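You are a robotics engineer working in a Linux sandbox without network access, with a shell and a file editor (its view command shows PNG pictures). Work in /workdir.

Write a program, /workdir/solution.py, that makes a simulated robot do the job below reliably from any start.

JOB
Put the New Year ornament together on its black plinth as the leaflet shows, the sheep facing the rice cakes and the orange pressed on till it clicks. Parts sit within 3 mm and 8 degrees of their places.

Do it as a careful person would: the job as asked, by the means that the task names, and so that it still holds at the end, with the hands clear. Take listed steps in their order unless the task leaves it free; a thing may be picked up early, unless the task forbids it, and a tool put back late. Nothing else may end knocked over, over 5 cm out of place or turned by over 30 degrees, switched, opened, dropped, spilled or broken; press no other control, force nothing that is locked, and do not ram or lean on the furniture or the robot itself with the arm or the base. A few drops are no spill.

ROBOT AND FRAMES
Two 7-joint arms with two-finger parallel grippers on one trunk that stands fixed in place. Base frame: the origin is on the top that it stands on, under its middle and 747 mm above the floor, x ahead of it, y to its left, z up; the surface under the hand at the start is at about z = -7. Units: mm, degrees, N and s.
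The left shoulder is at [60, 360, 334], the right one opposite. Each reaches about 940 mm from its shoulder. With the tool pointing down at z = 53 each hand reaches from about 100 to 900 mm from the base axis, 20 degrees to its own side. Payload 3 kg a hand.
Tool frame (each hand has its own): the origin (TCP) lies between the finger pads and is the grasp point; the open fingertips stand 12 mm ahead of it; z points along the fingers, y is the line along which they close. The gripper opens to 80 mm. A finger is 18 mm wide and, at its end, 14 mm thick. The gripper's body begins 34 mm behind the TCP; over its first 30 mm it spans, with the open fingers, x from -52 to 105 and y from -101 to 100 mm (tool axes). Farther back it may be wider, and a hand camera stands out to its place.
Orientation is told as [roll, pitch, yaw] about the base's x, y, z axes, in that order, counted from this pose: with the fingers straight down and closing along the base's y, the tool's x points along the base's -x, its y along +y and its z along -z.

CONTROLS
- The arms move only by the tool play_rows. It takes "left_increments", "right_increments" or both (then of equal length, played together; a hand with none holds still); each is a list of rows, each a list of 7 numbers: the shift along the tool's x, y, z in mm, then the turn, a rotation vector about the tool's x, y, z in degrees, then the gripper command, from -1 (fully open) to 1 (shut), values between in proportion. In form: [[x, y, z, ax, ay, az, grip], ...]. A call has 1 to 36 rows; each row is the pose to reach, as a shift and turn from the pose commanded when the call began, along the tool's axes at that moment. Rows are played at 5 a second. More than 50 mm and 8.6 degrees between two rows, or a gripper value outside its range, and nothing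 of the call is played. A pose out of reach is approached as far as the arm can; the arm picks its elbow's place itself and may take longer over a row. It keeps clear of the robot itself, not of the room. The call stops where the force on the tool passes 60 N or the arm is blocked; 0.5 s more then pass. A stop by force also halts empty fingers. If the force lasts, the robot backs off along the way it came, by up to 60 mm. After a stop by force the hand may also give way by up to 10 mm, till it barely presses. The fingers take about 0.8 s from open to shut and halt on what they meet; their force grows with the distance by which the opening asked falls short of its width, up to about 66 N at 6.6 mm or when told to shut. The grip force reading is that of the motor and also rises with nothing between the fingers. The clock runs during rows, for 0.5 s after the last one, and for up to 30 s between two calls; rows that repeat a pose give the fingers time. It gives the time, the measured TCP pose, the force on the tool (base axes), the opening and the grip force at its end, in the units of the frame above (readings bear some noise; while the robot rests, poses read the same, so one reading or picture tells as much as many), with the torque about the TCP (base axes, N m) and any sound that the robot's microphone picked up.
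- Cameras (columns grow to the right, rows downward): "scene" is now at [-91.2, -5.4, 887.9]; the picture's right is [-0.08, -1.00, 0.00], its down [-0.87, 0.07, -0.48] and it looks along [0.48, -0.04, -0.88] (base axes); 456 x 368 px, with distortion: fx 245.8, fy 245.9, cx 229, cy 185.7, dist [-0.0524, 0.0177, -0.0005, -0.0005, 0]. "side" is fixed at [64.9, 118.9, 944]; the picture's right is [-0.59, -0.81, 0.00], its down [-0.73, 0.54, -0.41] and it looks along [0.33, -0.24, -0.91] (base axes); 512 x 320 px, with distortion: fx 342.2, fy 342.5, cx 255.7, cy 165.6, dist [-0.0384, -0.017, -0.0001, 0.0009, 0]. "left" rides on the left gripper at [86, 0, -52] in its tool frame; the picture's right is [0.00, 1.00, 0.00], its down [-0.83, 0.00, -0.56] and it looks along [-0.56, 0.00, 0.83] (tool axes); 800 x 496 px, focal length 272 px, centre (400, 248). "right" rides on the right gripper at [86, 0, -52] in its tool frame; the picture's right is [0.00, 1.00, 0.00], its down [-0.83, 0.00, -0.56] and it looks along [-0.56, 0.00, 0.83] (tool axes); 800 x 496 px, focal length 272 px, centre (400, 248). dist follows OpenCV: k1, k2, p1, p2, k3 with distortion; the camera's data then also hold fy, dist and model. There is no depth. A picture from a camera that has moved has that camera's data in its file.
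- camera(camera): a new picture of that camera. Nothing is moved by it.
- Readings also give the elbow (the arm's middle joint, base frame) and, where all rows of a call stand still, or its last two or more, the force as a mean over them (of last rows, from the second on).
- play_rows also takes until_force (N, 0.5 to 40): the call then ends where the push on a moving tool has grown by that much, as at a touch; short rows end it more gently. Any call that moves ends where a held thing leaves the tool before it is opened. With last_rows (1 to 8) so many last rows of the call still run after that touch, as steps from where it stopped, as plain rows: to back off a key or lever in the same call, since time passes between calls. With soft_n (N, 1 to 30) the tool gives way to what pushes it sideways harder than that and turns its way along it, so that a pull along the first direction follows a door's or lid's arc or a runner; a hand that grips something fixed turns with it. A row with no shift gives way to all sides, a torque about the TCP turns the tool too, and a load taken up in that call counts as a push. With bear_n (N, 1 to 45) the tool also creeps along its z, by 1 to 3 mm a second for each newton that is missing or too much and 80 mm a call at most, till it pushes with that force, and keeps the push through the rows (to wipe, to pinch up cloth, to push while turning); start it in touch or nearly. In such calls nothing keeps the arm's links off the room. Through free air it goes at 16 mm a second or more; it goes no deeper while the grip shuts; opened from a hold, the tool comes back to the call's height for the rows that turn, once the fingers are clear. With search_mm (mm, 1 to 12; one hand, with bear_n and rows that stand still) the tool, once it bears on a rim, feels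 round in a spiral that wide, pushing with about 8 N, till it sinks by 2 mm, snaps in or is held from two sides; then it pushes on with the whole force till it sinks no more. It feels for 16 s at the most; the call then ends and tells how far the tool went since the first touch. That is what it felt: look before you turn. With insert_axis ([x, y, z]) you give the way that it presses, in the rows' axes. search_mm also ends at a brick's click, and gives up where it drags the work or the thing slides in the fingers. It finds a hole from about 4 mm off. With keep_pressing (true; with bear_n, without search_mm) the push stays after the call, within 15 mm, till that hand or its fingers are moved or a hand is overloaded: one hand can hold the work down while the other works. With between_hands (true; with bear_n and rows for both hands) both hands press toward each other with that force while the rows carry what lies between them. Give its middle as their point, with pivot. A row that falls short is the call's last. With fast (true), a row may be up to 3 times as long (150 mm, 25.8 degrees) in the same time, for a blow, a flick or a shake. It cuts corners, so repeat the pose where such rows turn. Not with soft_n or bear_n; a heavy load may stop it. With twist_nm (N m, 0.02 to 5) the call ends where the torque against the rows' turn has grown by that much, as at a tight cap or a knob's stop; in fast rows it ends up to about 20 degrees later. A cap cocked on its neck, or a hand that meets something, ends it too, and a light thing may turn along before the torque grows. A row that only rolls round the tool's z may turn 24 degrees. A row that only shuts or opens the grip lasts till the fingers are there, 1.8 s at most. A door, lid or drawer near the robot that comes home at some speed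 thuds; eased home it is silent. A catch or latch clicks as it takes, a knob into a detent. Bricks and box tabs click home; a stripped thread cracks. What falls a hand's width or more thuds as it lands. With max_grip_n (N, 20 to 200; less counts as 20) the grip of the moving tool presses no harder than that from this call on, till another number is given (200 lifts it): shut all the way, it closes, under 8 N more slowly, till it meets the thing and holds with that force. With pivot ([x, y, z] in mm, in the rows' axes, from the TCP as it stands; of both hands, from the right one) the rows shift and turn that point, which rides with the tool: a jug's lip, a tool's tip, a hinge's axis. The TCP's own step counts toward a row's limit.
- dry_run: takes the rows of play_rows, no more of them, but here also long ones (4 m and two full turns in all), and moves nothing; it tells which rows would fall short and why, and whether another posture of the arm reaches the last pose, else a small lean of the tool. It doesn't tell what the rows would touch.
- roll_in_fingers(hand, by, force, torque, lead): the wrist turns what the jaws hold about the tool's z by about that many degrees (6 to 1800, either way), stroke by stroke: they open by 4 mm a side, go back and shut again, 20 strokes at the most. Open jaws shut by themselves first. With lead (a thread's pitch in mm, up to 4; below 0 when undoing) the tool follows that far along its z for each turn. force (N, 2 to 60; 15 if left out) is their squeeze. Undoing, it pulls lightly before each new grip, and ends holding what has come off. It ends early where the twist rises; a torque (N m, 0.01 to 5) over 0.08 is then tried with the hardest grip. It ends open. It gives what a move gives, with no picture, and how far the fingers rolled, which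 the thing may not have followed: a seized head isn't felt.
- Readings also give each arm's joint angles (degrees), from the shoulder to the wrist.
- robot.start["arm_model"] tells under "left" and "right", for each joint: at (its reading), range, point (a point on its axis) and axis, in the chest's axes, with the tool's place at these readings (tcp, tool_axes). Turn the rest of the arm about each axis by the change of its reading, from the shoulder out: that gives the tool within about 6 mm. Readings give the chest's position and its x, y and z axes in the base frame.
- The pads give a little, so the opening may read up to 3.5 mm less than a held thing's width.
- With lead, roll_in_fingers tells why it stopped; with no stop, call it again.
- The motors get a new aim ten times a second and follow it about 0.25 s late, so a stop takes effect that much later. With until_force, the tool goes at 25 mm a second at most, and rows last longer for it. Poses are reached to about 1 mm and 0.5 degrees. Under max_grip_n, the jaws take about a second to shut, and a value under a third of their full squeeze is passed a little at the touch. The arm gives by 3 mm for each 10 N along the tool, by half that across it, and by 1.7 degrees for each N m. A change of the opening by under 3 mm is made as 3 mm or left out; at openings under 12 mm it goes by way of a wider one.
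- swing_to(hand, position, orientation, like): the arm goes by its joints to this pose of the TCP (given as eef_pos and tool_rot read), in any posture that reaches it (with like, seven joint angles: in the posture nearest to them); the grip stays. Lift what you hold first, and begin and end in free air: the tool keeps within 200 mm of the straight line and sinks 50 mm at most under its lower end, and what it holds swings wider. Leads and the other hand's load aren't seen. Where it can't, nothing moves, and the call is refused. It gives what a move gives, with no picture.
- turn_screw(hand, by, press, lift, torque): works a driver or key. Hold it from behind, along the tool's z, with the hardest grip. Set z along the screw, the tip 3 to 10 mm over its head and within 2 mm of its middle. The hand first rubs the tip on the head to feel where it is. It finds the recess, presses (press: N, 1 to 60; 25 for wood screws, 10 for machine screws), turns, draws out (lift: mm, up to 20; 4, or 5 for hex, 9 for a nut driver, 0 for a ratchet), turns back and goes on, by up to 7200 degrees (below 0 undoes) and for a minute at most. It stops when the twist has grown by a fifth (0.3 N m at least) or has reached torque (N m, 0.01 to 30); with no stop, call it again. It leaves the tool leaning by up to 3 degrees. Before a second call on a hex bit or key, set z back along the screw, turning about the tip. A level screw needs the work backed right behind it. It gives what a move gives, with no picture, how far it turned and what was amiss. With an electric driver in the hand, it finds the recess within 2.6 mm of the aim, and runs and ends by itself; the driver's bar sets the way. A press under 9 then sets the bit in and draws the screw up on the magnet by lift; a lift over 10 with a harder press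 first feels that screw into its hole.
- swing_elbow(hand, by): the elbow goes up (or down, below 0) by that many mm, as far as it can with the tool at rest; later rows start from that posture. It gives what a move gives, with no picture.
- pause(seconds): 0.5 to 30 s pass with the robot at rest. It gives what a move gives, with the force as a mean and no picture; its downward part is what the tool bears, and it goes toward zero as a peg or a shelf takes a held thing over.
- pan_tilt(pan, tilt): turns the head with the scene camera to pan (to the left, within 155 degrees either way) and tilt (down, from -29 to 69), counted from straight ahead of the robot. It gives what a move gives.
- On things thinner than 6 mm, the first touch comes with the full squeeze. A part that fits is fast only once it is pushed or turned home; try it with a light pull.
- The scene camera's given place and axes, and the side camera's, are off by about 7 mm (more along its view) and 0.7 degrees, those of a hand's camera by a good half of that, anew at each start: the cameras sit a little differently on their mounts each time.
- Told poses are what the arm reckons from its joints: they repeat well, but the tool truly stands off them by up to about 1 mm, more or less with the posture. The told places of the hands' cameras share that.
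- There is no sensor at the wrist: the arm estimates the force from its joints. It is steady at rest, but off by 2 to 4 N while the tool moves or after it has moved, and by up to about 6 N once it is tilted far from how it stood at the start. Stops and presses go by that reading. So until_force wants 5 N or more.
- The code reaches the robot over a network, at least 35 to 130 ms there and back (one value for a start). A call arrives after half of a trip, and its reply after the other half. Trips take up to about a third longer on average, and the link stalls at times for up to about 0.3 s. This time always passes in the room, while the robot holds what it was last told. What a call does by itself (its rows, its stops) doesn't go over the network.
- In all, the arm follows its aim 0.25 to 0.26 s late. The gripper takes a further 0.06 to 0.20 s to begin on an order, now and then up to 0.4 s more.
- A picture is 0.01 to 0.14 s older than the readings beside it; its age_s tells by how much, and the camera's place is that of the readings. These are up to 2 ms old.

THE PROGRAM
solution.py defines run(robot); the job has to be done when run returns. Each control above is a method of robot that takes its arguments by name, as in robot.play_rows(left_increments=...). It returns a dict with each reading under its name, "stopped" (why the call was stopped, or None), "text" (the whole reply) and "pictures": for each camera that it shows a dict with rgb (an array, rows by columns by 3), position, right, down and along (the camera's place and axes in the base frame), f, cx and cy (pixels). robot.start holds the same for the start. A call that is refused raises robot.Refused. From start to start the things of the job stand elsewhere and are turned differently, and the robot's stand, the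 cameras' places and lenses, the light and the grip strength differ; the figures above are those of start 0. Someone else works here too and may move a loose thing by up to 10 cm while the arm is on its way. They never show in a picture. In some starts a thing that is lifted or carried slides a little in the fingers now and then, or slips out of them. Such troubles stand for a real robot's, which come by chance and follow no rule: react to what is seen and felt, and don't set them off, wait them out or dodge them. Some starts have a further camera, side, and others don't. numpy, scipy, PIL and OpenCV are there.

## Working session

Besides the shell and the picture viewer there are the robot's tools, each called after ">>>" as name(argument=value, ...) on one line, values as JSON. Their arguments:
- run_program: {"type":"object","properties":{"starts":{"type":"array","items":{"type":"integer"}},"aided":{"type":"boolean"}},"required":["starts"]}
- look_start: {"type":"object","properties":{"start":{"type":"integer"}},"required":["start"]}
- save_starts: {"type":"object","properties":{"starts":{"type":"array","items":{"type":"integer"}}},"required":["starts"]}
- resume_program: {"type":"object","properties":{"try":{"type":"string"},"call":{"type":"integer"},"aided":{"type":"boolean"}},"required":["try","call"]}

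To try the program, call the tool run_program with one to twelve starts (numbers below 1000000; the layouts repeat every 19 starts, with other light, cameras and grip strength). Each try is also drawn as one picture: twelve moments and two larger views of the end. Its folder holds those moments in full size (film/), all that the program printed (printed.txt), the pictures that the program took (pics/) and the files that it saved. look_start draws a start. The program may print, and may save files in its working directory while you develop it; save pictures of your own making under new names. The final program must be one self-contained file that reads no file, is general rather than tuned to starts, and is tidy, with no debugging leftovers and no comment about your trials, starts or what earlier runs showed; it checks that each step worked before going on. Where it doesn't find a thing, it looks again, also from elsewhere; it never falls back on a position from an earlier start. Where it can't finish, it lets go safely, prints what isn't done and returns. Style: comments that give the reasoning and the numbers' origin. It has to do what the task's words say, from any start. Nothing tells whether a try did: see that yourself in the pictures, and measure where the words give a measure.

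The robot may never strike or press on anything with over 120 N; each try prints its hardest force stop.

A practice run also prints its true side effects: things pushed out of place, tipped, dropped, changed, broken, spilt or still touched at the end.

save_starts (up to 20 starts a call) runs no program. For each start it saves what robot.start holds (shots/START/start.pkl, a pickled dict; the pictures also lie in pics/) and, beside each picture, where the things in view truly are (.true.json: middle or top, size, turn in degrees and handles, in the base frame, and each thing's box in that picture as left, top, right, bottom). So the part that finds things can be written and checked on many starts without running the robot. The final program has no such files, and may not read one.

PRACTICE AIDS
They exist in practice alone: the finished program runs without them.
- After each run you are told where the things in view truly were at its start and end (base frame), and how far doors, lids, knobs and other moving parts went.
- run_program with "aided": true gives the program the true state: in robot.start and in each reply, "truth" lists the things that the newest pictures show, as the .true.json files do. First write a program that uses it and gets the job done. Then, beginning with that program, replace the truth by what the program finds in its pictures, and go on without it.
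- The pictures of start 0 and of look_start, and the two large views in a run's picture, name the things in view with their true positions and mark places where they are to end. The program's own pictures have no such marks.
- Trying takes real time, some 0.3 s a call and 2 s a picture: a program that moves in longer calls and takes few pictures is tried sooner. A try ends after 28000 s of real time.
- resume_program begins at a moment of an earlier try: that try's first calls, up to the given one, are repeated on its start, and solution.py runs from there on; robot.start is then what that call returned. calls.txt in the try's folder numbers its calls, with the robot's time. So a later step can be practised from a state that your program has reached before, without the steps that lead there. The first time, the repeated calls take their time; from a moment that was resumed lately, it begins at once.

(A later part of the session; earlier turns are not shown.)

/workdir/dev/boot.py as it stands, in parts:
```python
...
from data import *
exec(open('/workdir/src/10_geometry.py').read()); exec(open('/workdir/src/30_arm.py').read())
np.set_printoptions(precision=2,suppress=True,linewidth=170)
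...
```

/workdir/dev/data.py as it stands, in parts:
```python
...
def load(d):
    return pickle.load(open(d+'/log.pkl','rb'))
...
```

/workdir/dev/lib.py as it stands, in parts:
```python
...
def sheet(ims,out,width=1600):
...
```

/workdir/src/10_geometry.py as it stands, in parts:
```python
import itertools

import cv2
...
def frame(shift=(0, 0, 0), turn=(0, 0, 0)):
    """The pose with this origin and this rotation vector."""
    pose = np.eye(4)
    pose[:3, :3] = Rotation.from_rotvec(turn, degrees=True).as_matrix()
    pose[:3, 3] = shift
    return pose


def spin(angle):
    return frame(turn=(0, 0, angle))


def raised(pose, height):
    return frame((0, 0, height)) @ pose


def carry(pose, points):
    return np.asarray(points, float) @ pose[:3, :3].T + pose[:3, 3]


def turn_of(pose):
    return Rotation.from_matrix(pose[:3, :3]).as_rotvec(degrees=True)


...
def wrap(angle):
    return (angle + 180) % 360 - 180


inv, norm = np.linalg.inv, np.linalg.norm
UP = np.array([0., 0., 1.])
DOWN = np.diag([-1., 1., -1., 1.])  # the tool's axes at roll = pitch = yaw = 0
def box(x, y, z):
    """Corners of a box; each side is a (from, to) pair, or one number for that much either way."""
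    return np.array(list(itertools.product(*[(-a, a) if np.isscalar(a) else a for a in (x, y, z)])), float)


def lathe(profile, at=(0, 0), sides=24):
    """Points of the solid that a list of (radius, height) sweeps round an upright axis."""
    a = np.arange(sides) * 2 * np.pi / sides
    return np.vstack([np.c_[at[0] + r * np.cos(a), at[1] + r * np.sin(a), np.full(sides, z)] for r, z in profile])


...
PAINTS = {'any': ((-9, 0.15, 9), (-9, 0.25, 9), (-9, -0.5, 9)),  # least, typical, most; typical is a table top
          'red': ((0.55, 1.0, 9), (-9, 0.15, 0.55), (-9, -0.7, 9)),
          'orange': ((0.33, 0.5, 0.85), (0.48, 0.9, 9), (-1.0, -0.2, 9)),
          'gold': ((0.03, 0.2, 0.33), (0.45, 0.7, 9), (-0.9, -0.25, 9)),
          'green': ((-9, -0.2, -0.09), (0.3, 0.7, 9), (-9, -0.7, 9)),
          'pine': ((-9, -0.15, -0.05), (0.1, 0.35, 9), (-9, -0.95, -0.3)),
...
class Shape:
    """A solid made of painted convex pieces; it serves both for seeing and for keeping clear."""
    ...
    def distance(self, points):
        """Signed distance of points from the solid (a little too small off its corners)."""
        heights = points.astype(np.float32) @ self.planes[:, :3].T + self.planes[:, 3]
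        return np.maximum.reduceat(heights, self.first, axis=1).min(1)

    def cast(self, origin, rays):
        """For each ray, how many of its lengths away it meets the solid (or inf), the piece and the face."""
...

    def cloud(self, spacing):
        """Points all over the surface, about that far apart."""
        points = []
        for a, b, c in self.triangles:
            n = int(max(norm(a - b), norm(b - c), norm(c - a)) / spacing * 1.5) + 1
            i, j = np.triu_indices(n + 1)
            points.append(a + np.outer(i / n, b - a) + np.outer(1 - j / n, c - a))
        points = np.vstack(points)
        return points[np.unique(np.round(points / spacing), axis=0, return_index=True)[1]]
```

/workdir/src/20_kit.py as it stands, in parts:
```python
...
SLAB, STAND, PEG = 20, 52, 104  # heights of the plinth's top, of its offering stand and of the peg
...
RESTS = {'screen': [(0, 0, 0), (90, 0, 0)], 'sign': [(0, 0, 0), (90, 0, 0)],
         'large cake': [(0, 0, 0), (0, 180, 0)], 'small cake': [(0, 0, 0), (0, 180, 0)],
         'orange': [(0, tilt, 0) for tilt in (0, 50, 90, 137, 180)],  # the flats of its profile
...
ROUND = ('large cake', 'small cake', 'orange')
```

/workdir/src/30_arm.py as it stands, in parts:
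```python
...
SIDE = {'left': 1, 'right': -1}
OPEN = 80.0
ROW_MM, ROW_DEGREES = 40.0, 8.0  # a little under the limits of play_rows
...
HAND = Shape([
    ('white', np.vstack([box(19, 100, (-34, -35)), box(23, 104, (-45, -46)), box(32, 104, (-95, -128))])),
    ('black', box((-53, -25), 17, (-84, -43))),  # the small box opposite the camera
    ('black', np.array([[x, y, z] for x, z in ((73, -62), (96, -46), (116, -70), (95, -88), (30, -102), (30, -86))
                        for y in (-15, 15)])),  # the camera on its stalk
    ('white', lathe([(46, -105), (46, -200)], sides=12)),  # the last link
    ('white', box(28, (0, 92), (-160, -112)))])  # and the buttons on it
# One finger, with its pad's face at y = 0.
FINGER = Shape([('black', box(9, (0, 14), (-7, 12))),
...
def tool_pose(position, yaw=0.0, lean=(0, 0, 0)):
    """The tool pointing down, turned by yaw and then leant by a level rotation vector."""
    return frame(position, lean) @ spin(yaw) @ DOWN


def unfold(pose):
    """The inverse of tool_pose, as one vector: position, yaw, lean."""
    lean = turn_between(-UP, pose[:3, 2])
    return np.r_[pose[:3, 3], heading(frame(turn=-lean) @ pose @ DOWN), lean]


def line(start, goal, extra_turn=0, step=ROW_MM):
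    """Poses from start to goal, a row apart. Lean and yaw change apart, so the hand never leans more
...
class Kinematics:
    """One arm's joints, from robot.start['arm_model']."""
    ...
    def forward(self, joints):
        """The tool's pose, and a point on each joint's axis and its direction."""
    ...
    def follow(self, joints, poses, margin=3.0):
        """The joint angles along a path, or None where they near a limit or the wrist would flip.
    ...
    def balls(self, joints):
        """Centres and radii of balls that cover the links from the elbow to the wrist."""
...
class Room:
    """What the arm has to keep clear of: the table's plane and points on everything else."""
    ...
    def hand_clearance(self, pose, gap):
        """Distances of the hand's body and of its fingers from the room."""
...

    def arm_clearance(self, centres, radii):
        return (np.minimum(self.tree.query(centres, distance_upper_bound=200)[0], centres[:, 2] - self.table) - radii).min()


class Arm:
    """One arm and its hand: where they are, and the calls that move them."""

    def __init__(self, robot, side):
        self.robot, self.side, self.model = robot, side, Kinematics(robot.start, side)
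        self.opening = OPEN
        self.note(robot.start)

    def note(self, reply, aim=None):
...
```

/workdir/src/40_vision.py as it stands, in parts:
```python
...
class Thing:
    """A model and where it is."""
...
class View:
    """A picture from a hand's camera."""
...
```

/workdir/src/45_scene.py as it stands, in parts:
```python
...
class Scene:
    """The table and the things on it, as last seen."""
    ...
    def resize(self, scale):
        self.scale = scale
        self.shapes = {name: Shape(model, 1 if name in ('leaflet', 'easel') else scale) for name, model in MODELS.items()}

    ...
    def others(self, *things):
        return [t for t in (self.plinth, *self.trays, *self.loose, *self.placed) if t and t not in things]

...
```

View /workdir/v/b.png

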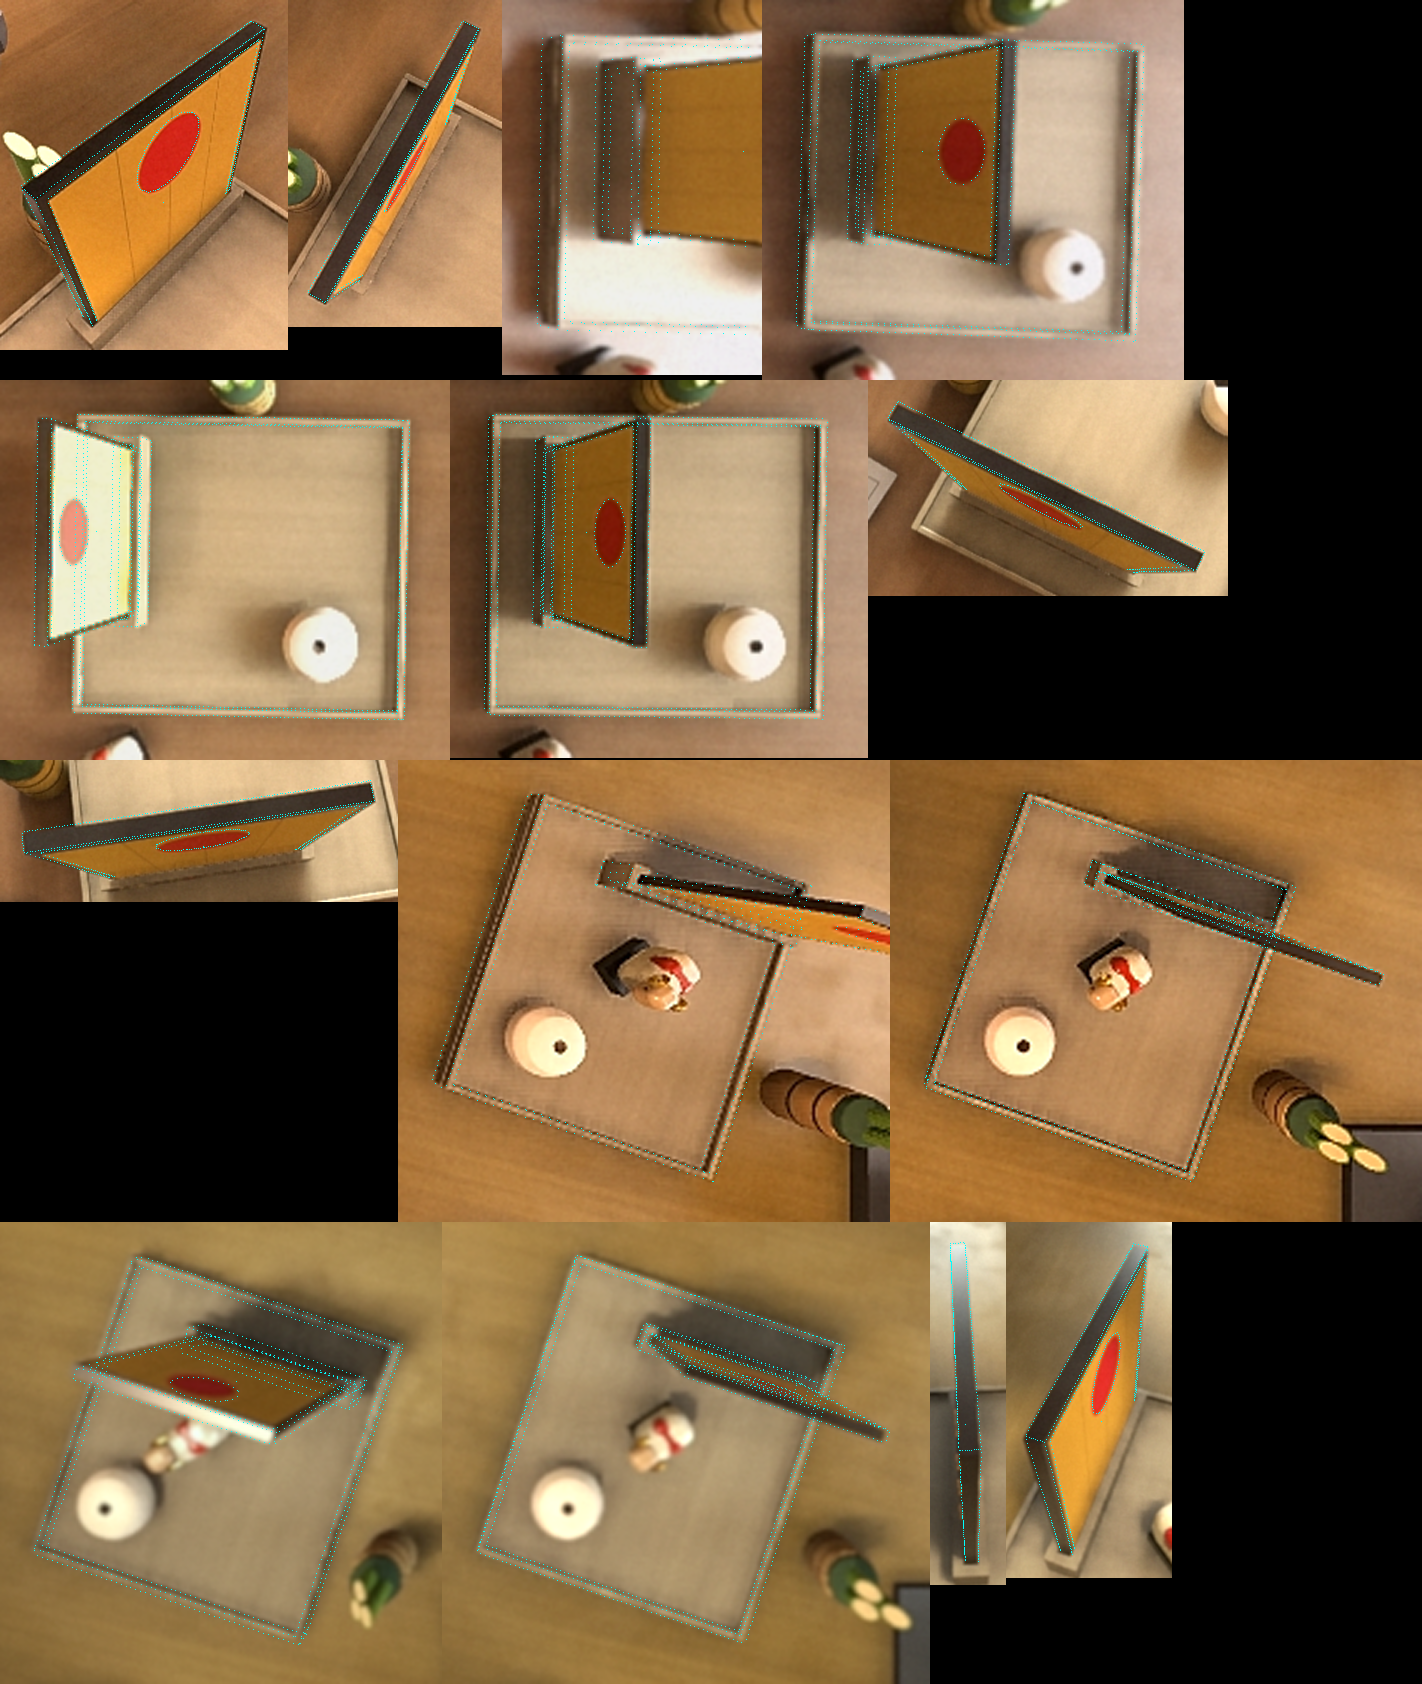

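```bash
cd /workdir && python3 - <<'E'
s=open('src/10_geometry.py').read()
s=s.replace("import itertools\n","import collections\nimport functools\nimport heapq\nimport itertools\n")
s=s.replace('''def carry(pose, points):''','''def backed(pose, way):
    """A tool's pose drawn back along its fingers."""
    return pose @ frame((0, 0, -way))


def carry(pose, points):''')
s=s.replace('''    def cloud(self, spacing):
        """Points all over the surface, about that far apart."""
        points = []
''','''    @functools.cached_property
    def cloud(self):
        """Points all over the surface, the closer together the smaller the thing."""
        points, spacing = [], np.clip(self.radius / 30, 1.2, 12)
''')
open('src/10_geometry.py','w').write(s)

s=open('src/20_kit.py').read()
s=s.replace("""'large cake': [(0, 0, 0), (0, 180, 0)], 'small cake': [(0, 0, 0), (0, 180, 0)],""","""'large cake': [(0, tilt, 0) for tilt in (0, 90, 180)], 'small cake': [(0, tilt, 0) for tilt in (0, 90, 180)],""")
s+='''
# The leaflet's steps: the part, its seat on the plinth, and how far over the seat its socket or the peg begins.
Step = collections.namedtuple('Step', 'name seat depth')
STEPS = [Step('screen', (0, 54, SLAB), 12), Step('bamboo', (-83, 26, SLAB), 9), Step('bamboo', (83, 26, SLAB), 9),
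         Step('large cake', (0, -12, STAND), PEG - STAND), Step('small cake', (0, -12, 75), PEG - 75),
         Step('orange', (0, -12, 94), PEG - 94), Step('sign', (-78, -40, SLAB), 12), Step('sheep', (78, -40, SLAB), 7)]

# Where a part may be pinched: a point between the pads, the yaws of the hand (0 closes from front to back),
# how far the line of closing may slope, and a cost for a hold that is less sure.
PINCHES = {'screen': [((0, 0, 106), [0], [0], 0)],
           'sign': [((0, 0, 55), [0], [0], 0), ((0, 0, 55), [90], [0], 0.5)],
           'bamboo': [((0, 0, 52), [0, 60, 120], [0], 0), ((0, 0, 52), [30, 90, 150], [0], 0.3),
                      ((0, 0, 24), range(0, 180, 30), [0], 0.1)],
           'large cake': [((0, 0, 12), [0], [0], 0)], 'small cake': [((0, 0, 9), [0], [0], 0)],
           'orange': [((0, 0, 12), [0], [0], 0)],
           'sheep': [((2, 0, 22), [0], [0, -6, 6, -12, 12], 0), ((8, 0, 26), [0], [0, -6, 6, -12, 12], 0.3),
                     ((0, 0, 27), [90], [0], 0.5)]}
'''
open('src/20_kit.py','w').write(s)

s=open('src/30_arm.py').read()
s='\n\n'+s.lstrip('\n')
s=s.replace('''# One finger''','''CAMERA, SIGHT = np.array([86., 0, -52]), np.array([-0.56, 0, 0.83])  # where its camera sits and looks
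# One finger''')
a=s.index('class Arm:')
s=s[:a]+'''class Trouble(Exception):
    """A step didn't go as meant; it is tried again from how things are then."""


class Arm:
    """One arm and its hand: where they are, and the calls that move them."""

    def __init__(self, robot, side):
        self.robot, self.side, self.model = robot, side, Kinematics(robot.start, side)
        self.shoulder = self.model.points[1]
        self.opening = OPEN
        self.held = None  # a Thing, with its pose in the tool's frame
        self.mount_error = np.eye(4)  # how its camera truly sits, counted from its told pose
        self.note(robot.start)

    def note(self, reply):
        self.reply = reply
        self.pose = frame(reply[self.side + '_eef_pos'])
        self.pose[:3, :3] = Rotation.from_euler('xyz', reply[self.side + '_tool_rot'], degrees=True).as_matrix()
        self.pose = self.pose @ DOWN
        self.joints = np.array(reply[self.side + '_joint angles'])
        self.gap = reply[self.side + '_finger_gap']

    def rows(self, poses):
        """Rows count from the measured pose, so that each call makes up for what the last fell short."""
        steps = [inv(self.pose) @ pose for pose in poses]
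        grip = 1 - 2 * self.opening / OPEN
        return {self.side + '_increments': [[*map(float, step[:3, 3]), *map(float, turn_of(step)), grip] for step in steps]}

    def play(self, poses, **options):
        """One call; returns why it stopped early, or None."""
        self.note(self.robot.play_rows(**self.rows(poses), **options))
        return self.reply['stopped']

    def travel(self, *legs):
        """Go through free air, halting after each leg so that no corner is cut."""
        for leg in legs:
            for k in range(0, len(leg), 20):  # 20 rows turn by less than half a turn
                stopped = self.play(leg[k:k + 20])
                miss = inv(self.pose) @ leg[k:k + 20][-1]
                if stopped or norm(miss[:3, 3]) > 8 or norm(turn_of(miss)) > 4:
                    raise Trouble(f'the {self.side} arm did not get through ({stopped or "out of reach"})')

    def move(self, goal, step=ROW_MM):
        self.travel(line(self.pose, goal, step=step))

    def feel(self, goal, force=8.0):
        """Go straight to the goal, or till the hand meets something; returns how far it fell short."""
        self.play(line(self.pose, goal, step=4)[:36], until_force=force)
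        return norm(goal[:3, 3] - self.pose[:3, 3])

    def grip(self, opening, **options):
        self.opening = opening
        self.play([self.pose] * 2, **options)

    def look(self):
        return View(self.robot.camera(camera=self.side)['pictures'][self.side], self)

    def posture(self, bearing, yaw=0.0, elbow=0.0):
        """Joints that hold the hand about 400 mm up, well over the leaflet, pointing down with this yaw
        and at this bearing from the shoulder."""
        mirror = -SIDE[self.side]
        return np.array([mirror * (bearing - elbow * 0.8), -30, mirror * elbow, 137, 0, 73, mirror * (bearing - yaw)], float)

    def swing(self, joints):
        pose = self.model.forward(joints)[0]
        angles = Rotation.from_matrix((pose @ DOWN)[:3, :3]).as_euler('xyz', degrees=True)
        self.note(self.robot.swing_to(hand=self.side, position=pose[:3, 3].tolist(), orientation=angles.tolist(),
                                      like=joints.tolist()))
'''
open('src/30_arm.py','w').write(s)
E
cat > src/50_plan.py <<'E'


# ---------------------------------------------------------------- planning

HOVER = 70.0  # the hand looks at a part from this far back, and leaves it by as much
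SPARE, RELEASE = 14.0, 8.0  # the jaws are this much wider than a part as they come, and as they go
MOST_LEAN = 65.0
# The arms' bases with their plates, and the head's pole, as seen in the pictures.
ROBOT = [Shape([('any', points)]) for y in (360, -360)
         for points in (lathe([(92, 0), (75, 420)], (60, y), 12), box((-60, 165), (y - 100, y + 100), (-5, 10)))]
ROBOT.append(Shape([('any', lathe([(60, 0), (40, 600)], (-20, 0), 12))]))

Grip = collections.namedtuple('Grip', 'pose width cost')  # pose: the tool in the part's frame
Pick = collections.namedtuple('Pick', 'arm joints grip')


@functools.lru_cache(None)
def grips(name, shape, scale):
    """The ways to hold a part: both pads meet it well, and the hand's body stays off it."""
    found = []
    for point, yaws, slopes, cost in PINCHES[name]:
        for yaw, flip, slope, lean, back in itertools.product(yaws, (0, 180), slopes, range(-135, 136, 15), (0, 4, 8)):
            pose = tool_pose(np.multiply(point, scale), yaw + flip) @ frame(turn=(slope, 0, 0)) @ frame(turn=(0, lean, 0))
            pose = backed(pose, back)
            x, y, z = carry(inv(pose), shape.cloud).T
            passed, padded = y[(np.abs(x) < 10) & (z < 13)], y[(np.abs(x) < 8) & (-6 < z) & (z < 11)]
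            if len(padded) and np.ptp(passed) - np.ptp(padded) < 0.8:
                pose = pose @ frame((0, (padded.max() + padded.min()) / 2, 0))
                if HAND.distance(carry(inv(pose), shape.cloud[z < -25])).min(initial=99) > 3:
                    found.append(Grip(pose, np.ptp(padded), cost + 0.04 * back + 0.06 * abs(slope)))
    return found


def lean_cost(tool):
    lean = np.degrees(np.arccos(np.clip(-tool[2, 2], -1, 1)))
    return (lean / 40) ** 2 if lean < MOST_LEAN else np.inf


def turned(name, pose):
    """The poses that look like this one."""
    return [pose @ spin(a) for a in (range(0, 360, 15) if name in ROUND else [0])]


class Planner:
    """Finds grips and ways that keep clear of the scene as it is now, leaving out the part in question."""

    def __init__(self, scene, part=None):
        self.scene, self.things = scene, scene.others(part)
        easel = [Thing('easel', scene.shapes['easel'], scene.leaflet.pose)] if scene.leaflet else []
        self.room = Room(scene.table, [carry(t.pose, t.shape.cloud) for t in self.things + easel] + [s.cloud for s in ROBOT])

    def stance_cost(self, tool, gap, target, rise=0.0):
        """How bad it is to stand there, having come along the fingers or down by rise, and to see the target."""
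        body = fingers = np.inf
        poses = [backed(tool, way) for way in (0, 15, 35, HOVER)] + [raised(tool, rise * k) for k in (0.3, 0.6, 1) if rise]
        for pose in poses:
            body, fingers = np.minimum((body, fingers), self.room.hand_clearance(pose, gap))
            if body < 2 or fingers < 1:
                return np.inf
        eye = carry(raised(tool, 15), CAMERA)
        hidden = any(thing.cast(eye, (target - eye)[None])[0][0] < 0.8 for thing in self.things)
        return (max(0, 15 - body) / 9) ** 2 + (max(0, 6 - fingers) / 4) ** 2 + hidden

    def clear(self, poses, gap, held, margin):
        for pose in poses:
            if min(self.room.hand_clearance(pose, gap)) < margin:
                return False
            if held and self.room.part_clearance(pose @ held.pose, held.shape) < min(margin, 15):
                return False
        return True

    def reach(self, arm, joints, poses):
        """The joints at the end of a path, if the arm can follow it with its links clear."""
        track = arm.model.follow(joints, poses)
        if track and all(self.room.arm_clearance(*arm.model.balls(q)) > 5 for q in track[::-2]):
            return track[-1]

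    def route(self, arm, joints, start, goal, gap, held=None, lowest=0):
        """Up, across and down again, no higher than need be: the legs and the joints at their end, or None."""
        level = max(start[2, 3], self.scene.table + lowest) if start[2, 3] < goal[2, 3] else max(goal[2, 3], self.scene.table + lowest)
        for extra in 0, 360, -360:
            if abs(wrap(unfold(goal)[3] - unfold(start)[3]) + extra) > 320:
                continue
            for height in np.arange(level, 440, 30):
                a, b = (raised(pose, max(0, height - pose[2, 3])) for pose in (start, goal))
                across = line(a, b, extra, 20)
                if self.clear(across[2:-2], gap, held, 22) and self.clear(across + line(b, goal, step=20), gap, held, 3):
                    legs = [line(start, a)] * (a[2, 3] > start[2, 3]) + [line(a, b, extra)] + [line(b, goal)] * (b[2, 3] > goal[2, 3])
                    end = self.reach(arm, joints, sum(legs, []))
                    if end is not None:
                        return legs, end
                    break

    def postures(self, arm, tool):
        """Postures high over the table from which the arm may come down to that pose."""
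        x, y, _ = backed(tool, 150)[:3, 3] - arm.shoulder
        bearing = np.clip(np.degrees(np.arctan2(y, x)), -75, 75)
        for elbow, turns in itertools.product((0, 30, -30), (0, 360, -360)):
            joints = arm.posture(bearing, unfold(tool)[3] + turns, elbow)
            if arm.model.limits[0, 6] + 10 < joints[6] < arm.model.limits[1, 6] - 10:
                yield joints

    def placings(self, grip, goals, depth):
        """The goals to which a part can be taken in that grip, with their costs, best first."""
        options = []
        for goal in goals:
            tool = goal @ grip.pose
            cost = lean_cost(tool)
            if cost < np.inf:
                cost += self.stance_cost(tool, grip.width + RELEASE, goal[:3, 3] + depth * UP, depth + 25)
            if cost < np.inf:
                options.append((cost, goal))
        return sorted(options, key=lambda option: option[0])

    def carry_to(self, arm, joints, start, part, grip, options, depth):
        """The first of those goals that the arm can get the part to from start, and the way to over it."""
        held = part.at(inv(grip.pose))
        yaw = unfold(start)[3]
        options = sorted(options, key=lambda o: o[0] + abs(wrap(unfold(o[1] @ grip.pose)[3] - yaw)) / 400)
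        for _, goal in options[:8]:
            tool = goal @ grip.pose
            over = raised(tool, depth + 25)
            way = self.route(arm, joints, start, over, grip.width, held)
            if way and self.reach(arm, way[1], line(over, tool) + line(tool, backed(tool, HOVER))) is not None:
                return goal, way[0]

    def pick(self, arms, part, goals, depth, shunned=()):
        """The best arm, posture and grip to take the part to one of the goals, or None."""
        ways = grips(part.name, part.shape, self.scene.scale)
        placings = functools.lru_cache(None)(lambda k: self.placings(ways[k], goals, depth))
        queue, count = [], itertools.count()
        for k, grip in enumerate(ways):
            least = grip.cost + min(lean_cost(goal @ grip.pose) for goal in goals)
            for pose in turned(part.name, part.pose) if least < np.inf else ():
                tool = pose @ grip.pose
                for arm in arms if lean_cost(tool) < np.inf else ():
                    # An arm works best some 450 mm from its shoulder, with the camera away from it.
                    out = tool[:2, 3] - arm.shoulder[:2]
                    cost = sum(((norm(p - arm.shoulder[:2]) - 450) / 350) ** 2 for p in (tool[:2, 3], goals[0][:2, 3]))
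                    cost += 0.05 * (tool[:2, 0] @ out) / norm(out) + lean_cost(tool) + least
                    cost += sum(3 for other, failed in shunned if other is arm and norm(turn_of(inv(failed) @ tool)) < 40)
                    queue.append((cost, next(count), least - grip.cost, k, arm, tool))
        heapq.heapify(queue)
        tries = 0
        while queue and tries < 60:
            cost, _, assumed, k, arm, tool = heapq.heappop(queue)
            if assumed is not None:  # so far only the leans are counted; add the tightness and queue it again
                cost += self.stance_cost(tool, min(ways[k].width + SPARE, OPEN), part.middle, 30)
                if cost < np.inf and placings(k):
                    heapq.heappush(queue, (cost - assumed + placings(k)[0][0], next(count), None, k, arm, tool))
                continue
            tries += 1
            hover, lifted = backed(tool, HOVER), self.lifted(tool, part)
            for joints in self.postures(arm, tool):
                way = self.route(arm, joints, arm.model.forward(joints)[0], hover, ways[k].width + SPARE)
                end = self.reach(arm, way[1], line(hover, tool) + line(tool, lifted)) if way else None
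                if end is not None and self.carry_to(arm, end, lifted, part, ways[k], placings(k), depth):
                    return Pick(arm, joints, ways[k]._replace(pose=inv(part.pose) @ tool))

    def lifted(self, tool, part):
        """Where the hand goes with a part that it has just gripped: out of any rack or socket, or off the peg."""
        plinth = self.scene.plinth
        on_peg = norm(carry(inv(plinth.pose), part.middle)[:2] - np.multiply((0, -12), self.scene.scale)) < 10
        return raised(tool, 65 if on_peg else 30)
E
python3 - <<'E'
s=open('/workdir/src/30_arm.py').read()
s=s.replace('''    def arm_clearance(''','''    def part_clearance(self, pose, shape):
        near = self.points[self.tree.query_ball_point(carry(pose, shape.middle), shape.radius + 25)]
        return shape.distance(carry(inv(pose), near)).min(initial=carry(pose, shape.corners)[:, 2].min() - self.table)

    def arm_clearance(''')
open('/workdir/src/30_arm.py','w').write(s)
E
cat >> dev/lib.py <<'E'
TN={'gold screen':'screen','bamboo decoration':'bamboo','large rice cake':'large cake','small rice cake':'small cake','wooden orange':'orange','greeting sign':'sign','clay sheep':'sheep','ornament plinth':'plinth','ornament leaflet':'leaflet','rice cake board':'sign tray','gold screen board':'screen tray'}
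def truth_of(S):
    import json
    out={}
    for f in glob.glob(f'/workdir/shots/{S}/pics/*.true.json'):
        for t in json.load(open(f))['things']: out[(t['name'],tuple(t['centre']))]=t
    return list(out.values())
def true_scene(truth):
    sc=Scene(); pl=[t for t in truth if t['name']=='ornament plinth'][0]
    sc.table=pl['foot_top_z'][0]; sc.resize(pl['size'][0]/220)
    for t in truth:
        n=TN.get(t['name'])
        if not n: continue
        th=sc.new(n,(0,t['tilt'],0) if n=='orange' else (t['tilt'],0,0))
        P=spin(t['yaw'])@th.pose; P[:2,3]=0; m=carry(P,th.shape.middle) if n!='leaflet' else np.zeros(3)
        P[:2,3]=np.array(t['centre'][:2])-m[:2]; P[2,3]+=t['foot_top_z'][0]-sc.table if n!='leaflet' else 0
        if n=='leaflet': P[2,3]=sc.table
        th.pose=P
        if n=='plinth': sc.plinth=th
        elif n=='leaflet': sc.leaflet=th
        elif 'tray' in n: sc.trays.append(th)
        else: sc.loose.append(th)
    return sc
E
cat > /tmp/p.py <<'E'
exec(open('/workdir/dev/lib.py').read())
for S in map(int,sys.argv[1:]):
    tr=truth_of(S)
    if not tr: continue
    st=pickle.load(open(f'shots/{S}/start.pkl','rb')); arms=[Arm(NS(start=st),s) for s in SIDE]
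    sc=true_scene(tr); out=[]; t0=time.time()
    for step in STEPS:
        c=[t for t in sc.loose if t.name==step.name]
        goal=sc.plinth.pose@frame(np.multiply(step.seat,sc.scale))
        if c:
            part=c[0]; pk=Planner(sc,part).pick(arms,part,turned(step.name,goal),step.depth*sc.scale)
            if pk:
                u=unfold(pk.grip.pose); out.append(f'{step.name[:3]} {pk.arm.side[0]}'+(f' {u.round(0)}' if norm(u[4:])>1 else ''))
            else: out.append(step.name.upper()+' NONE')
            sc.loose.remove(part)
        else: out.append(step.name+'?')
        sc.placed.append(Thing(step.name,sc.shapes[step.name],goal))
    print(S,'; '.join(out),round(time.time()-t0),flush=True)
E
export OMP_NUM_THREADS=1 OPENBLAS_NUM_THREADS=1; (timeout 500 python3 /tmp/p.py 0 1 2 3 4 5 6 8 > /tmp/o1 2>&1 & timeout 500 python3 /tmp/p.py 9 10 12 13 15 16 18 >/tmp/o2 2>&1; wait; cat /tmp/o1 /tmp/o2)
```

```text
Traceback (most recent call last):
  File "/tmp/p.py", line 11, in <module>
    part=c[0]; pk=Planner(sc,part).pick(arms,part,turned(step.name,goal),step.depth*sc.scale)
                  ~~~~~~~~~~~~~~~~~~~~~^^^^^^^^^^^^^^^^^^^^^^^^^^^^^^^^^^^^^^^^^^^^^^^^^^^^^^
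  File "/workdir/src/50_plan.py", line 155, in pick
    way = self.route(arm, joints, arm.model.forward(joints)[0], hover, ways[k].width + SPARE)
  File "/workdir/src/50_plan.py", line 88, in route
    legs = [line(start, a)] * (a[2, 3] > start[2, 3]) + [line(a, b, extra)] + [line(b, goal)] * (b[2, 3] > goal[2, 3])
           ~~~~~~~~~~~~~~~~~^~~~~~~~~~~~~~~~~~~~~~~~~
TypeError: can't multiply sequence by non-int of type 'numpy.bool'
Traceback (most recent call last):
  File "/tmp/p.py", line 11, in <module>
    part=c[0]; pk=Planner(sc,part).pick(arms,part,turned(step.name,goal),step.depth*sc.scale)
                  ~~~~~~~~~~~~~~~~~~~~~^^^^^^^^^^^^^^^^^^^^^^^^^^^^^^^^^^^^^^^^^^^^^^^^^^^^^^
  File "/workdir/src/50_plan.py", line 155, in pick
    way = self.route(arm, joints, arm.model.forward(joints)[0], hover, ways[k].width + SPARE)
  File "/workdir/src/50_plan.py", line 88, in route
    legs = [line(start, a)] * (a[2, 3] > start[2, 3]) + [line(a, b, extra)] + [line(b, goal)] * (b[2, 3] > goal[2, 3])
           ~~~~~~~~~~~~~~~~~^~~~~~~~~~~~~~~~~~~~~~~~~
TypeError: can't multiply sequence by non-int of type 'numpy.bool'
```

```bash
cd /workdir && python3 - <<'E'
s=open('src/50_plan.py').read()
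a=s.index("        level = max(start[2, 3], self"); b=s.index("        for extra in 0, 360")
s=s[:a]+"        level = max(min(start[2, 3], goal[2, 3]), self.scene.table + lowest)\n"+s[b:]
s=s.replace("""                    legs = [line(start, a)] * (a[2, 3] > start[2, 3]) + [line(a, b, extra)] + [line(b, goal)] * (b[2, 3] > goal[2, 3])
""","""                    legs = [line(p, q, turn) for p, q, turn in ((start, a, 0), (a, b, extra), (b, goal, 0)) if (p != q).any()]
""")
open('src/50_plan.py','w').write(s)
E
export OMP_NUM_THREADS=1 OPENBLAS_NUM_THREADS=1; (timeout 500 python3 /tmp/p.py 0 1 2 3 4 5 6 8 > /tmp/o1 2>&1 & timeout 500 python3 /tmp/p.py 9 10 12 13 15 16 18 >/tmp/o2 2>&1; wait; cat /tmp/o1 /tmp/o2)
```

```text
0 scr r; bam l; bam r; lar r; sma l; ora r; sig l [ -1.  -0.  56.   0.   0. -15.   0.]; she r [10. -2. 32.  2. 12. 15. -0.] 36
1 scr l; bam l [  -1.   -4.   58. -120.   26.  -15.    0.]; BAMBOO NONE; lar r; sma r; ORANGE NONE; sig r [ -1.   0.  58. 180.  -0. -15.   0.]; she r [10. -2. 33.  2. 12. 15. -0.] 38
2 scr r [  0.   0. 104.   0.   0. -15.   0.]; bam r; BAMBOO NONE; lar l; sma l; ora l; sig l [ -1.   0.  58.  -0.  -0. -15.   0.]; she l [  8.  -2.  33. 180.  12.  -0.   0.] 34
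3 scr r; bam r; bam l; lar r; sma l; ora l; sig r [ -1.   0.  57. 180.  -0. -15.   0.]; SHEEP NONE 38
4 scr r [  0.   0. 100. 180.  -0. -15.   0.]; bam r; bam l; lar l; sma l; ora l; sig l [ -1.  -0.  56. 180.  -0. -15.   0.]; SHEEP NONE 32
5 scr r; bam r; bam r [ -0.  -3.  59. -60.  13.   8.  -0.]; lar r; sma l; ora l [  1.  -2.  19. -75.  14.   4.  -0.]; sig r [ -1.   0.  58. 180.  -0. -15.   0.]; she r [10. -2. 33.  2. 12. 15. -0.] 37
6 scr r; bam r; bam r; lar r; sma r; ora l [  -1.   -2.   19. -120.   13.   -8.    0.]; sig l [ -1.  -0.  56.   0.   0. -15.   0.]; she l [10. -2. 32.  2. 12. 15. -0.] 44
8 scr l; bam l [ -1.   1.  53. 180.  -0. -15.   0.]; bam l; lar r; sma l; ora l [  2.  -1.  19. -15.   4.  14.  -0.]; sig l [ -1.   0.  56.  -0.  -0. -15.   0.]; SHEEP NONE 34
9 scr l; bam r [   0.   -3.   59. -120.   13.   -8.    0.]; BAMBOO NONE; lar r; sma l; ora l; sig l [ -1.   0.  58.   0.   0. -15.   0.]; SHEEP NONE 47
10 scr r; BAMBOO NONE; bam r [  2.   1.  55.  30. -15.  26.   0.]; lar l [  2.  -1.  20. -30.   8.  13.  -0.]; sma l; ORANGE NONE; sig r [  0.  -2.  63. -90.  15.  -0.   0.]; SHEEP NONE 66
12 scr r [  0.   0. 103. 180.  -0. -15.   0.]; bam r [ -3.   2.  57. 150. -15. -26.   0.]; bam l; lar r [ -1.   1.  19. 135. -11. -11.   0.]; sma l; ora r; sig r [ -1.  -0.  57. 180.  -0. -15.   0.]; SHEEP NONE 54
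13 scr r; bam r; bam l; lar r; sma l; ora l; sig l [ -1.   0.  58.  -0.  -0. -15.   0.]; SHEEP NONE 36
15 scr r; bam l [   0.   -3.   59. -120.   13.   -8.    0.]; bam r [ 2.  1. 59. -0.  0. 15. -0.]; lar l; sma l; ora r; sig r [ -1.   0.  58. 180.  -0. -15.   0.]; she l [12. -1. 33.  2.  5. 30. -0.] 35
16 scr r [  0.   0.  99. 180.  -0. -15.   0.]; BAMBOO NONE; BAMBOO NONE; lar l [ -1.   2.  19. 120. -13.  -7.   0.]; sma l; ora l; sig r [ -1.   0.  55. 180.  -0. -15.   0.]; she l [10. -2. 32.  2. 12. 15. -0.] 45
18 scr r [  0.  -0. 102.  -0.   0.  15.  -0.]; bam r [  -1.   -4.   57. -120.   26.  -15.    0.]; bam r [ -0.  -3.  58. -60.  13.   8.  -0.]; lar r [  2.  -1.  19. 150.   8.  13.  -0.]; sma l; ora r; sig r [ -1.   0.  57. 180.  -0. -15.   0.]; she r [10. -2. 33.  2. 12. 15. -0.] 41
```

```bash
cd /workdir && cat > /tmp/q.py <<'E'
exec(open('/workdir/dev/lib.py').read())
import matplotlib
E
python3 -c "import matplotlib; print(matplotlib.__version__)"; cat > /tmp/q.py <<'E'
exec(open('/workdir/dev/lib.py').read())
def top(sc,label):
    im=np.full((700,1200,3),60,'u1')
    def px(p): return np.c_[600-p[:,1],700-p[:,0]].astype(np.int32)
    for t in [Thing('e',sc.shapes['easel'],sc.leaflet.pose)]+[Thing('r',s,np.eye(4)) for s in ROBOT]+sc.trays+[sc.plinth]+sc.loose:
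        for k,p in enumerate(t.shape.pieces):
            c={'red':(255,0,0),'orange':(255,140,0),'green':(0,200,0),'black':(0,0,0),'white':(255,255,255),'gold':(220,180,0),'wood':(200,160,110)}.get(list(PAINTS)[t.shape.paints[k]],(150,150,150))
            cv2.fillConvexPoly(im,cv2.convexHull(px(carry(t.pose,p))),c)
    cv2.putText(im,str(label),(20,60),0,2,(255,255,0),3)
    return cv2.resize(im[:650,50:1150],None,fx=.48,fy=.48,interpolation=cv2.INTER_AREA)
ims=[]
for S in (0,1,2,3,4,5,6,8,9,10,12,13,15,16,18):
    tr=truth_of(S); sc=true_scene(tr); ims.append(top(sc,S)); print(S,[(t['name'],t['tilt']) for t in tr if t.get('tilt')],end='; ')
sheet(ims,'v/a.png')
E
python3 /tmp/q.py
```

```text
0 [('yuzu soap', 90)]; 1 [('bamboo decoration', 90), ('wooden orange', 136)]; 2 [('bamboo decoration', 90)]; 3 []; 4 [('yuzu soap', 90)]; 5 []; 6 []; 8 []; 9 []; 10 []; 12 []; 13 []; 15 []; 16 []; 18 [('yuzu soap', 90)]; Traceback (most recent call last):
  File "<string>", line 1, in <module>
    import matplotlib; print(matplotlib.__version__)
    ^^^^^^^^^^^^^^^^^
ModuleNotFoundError: No module named 'matplotlib'
```

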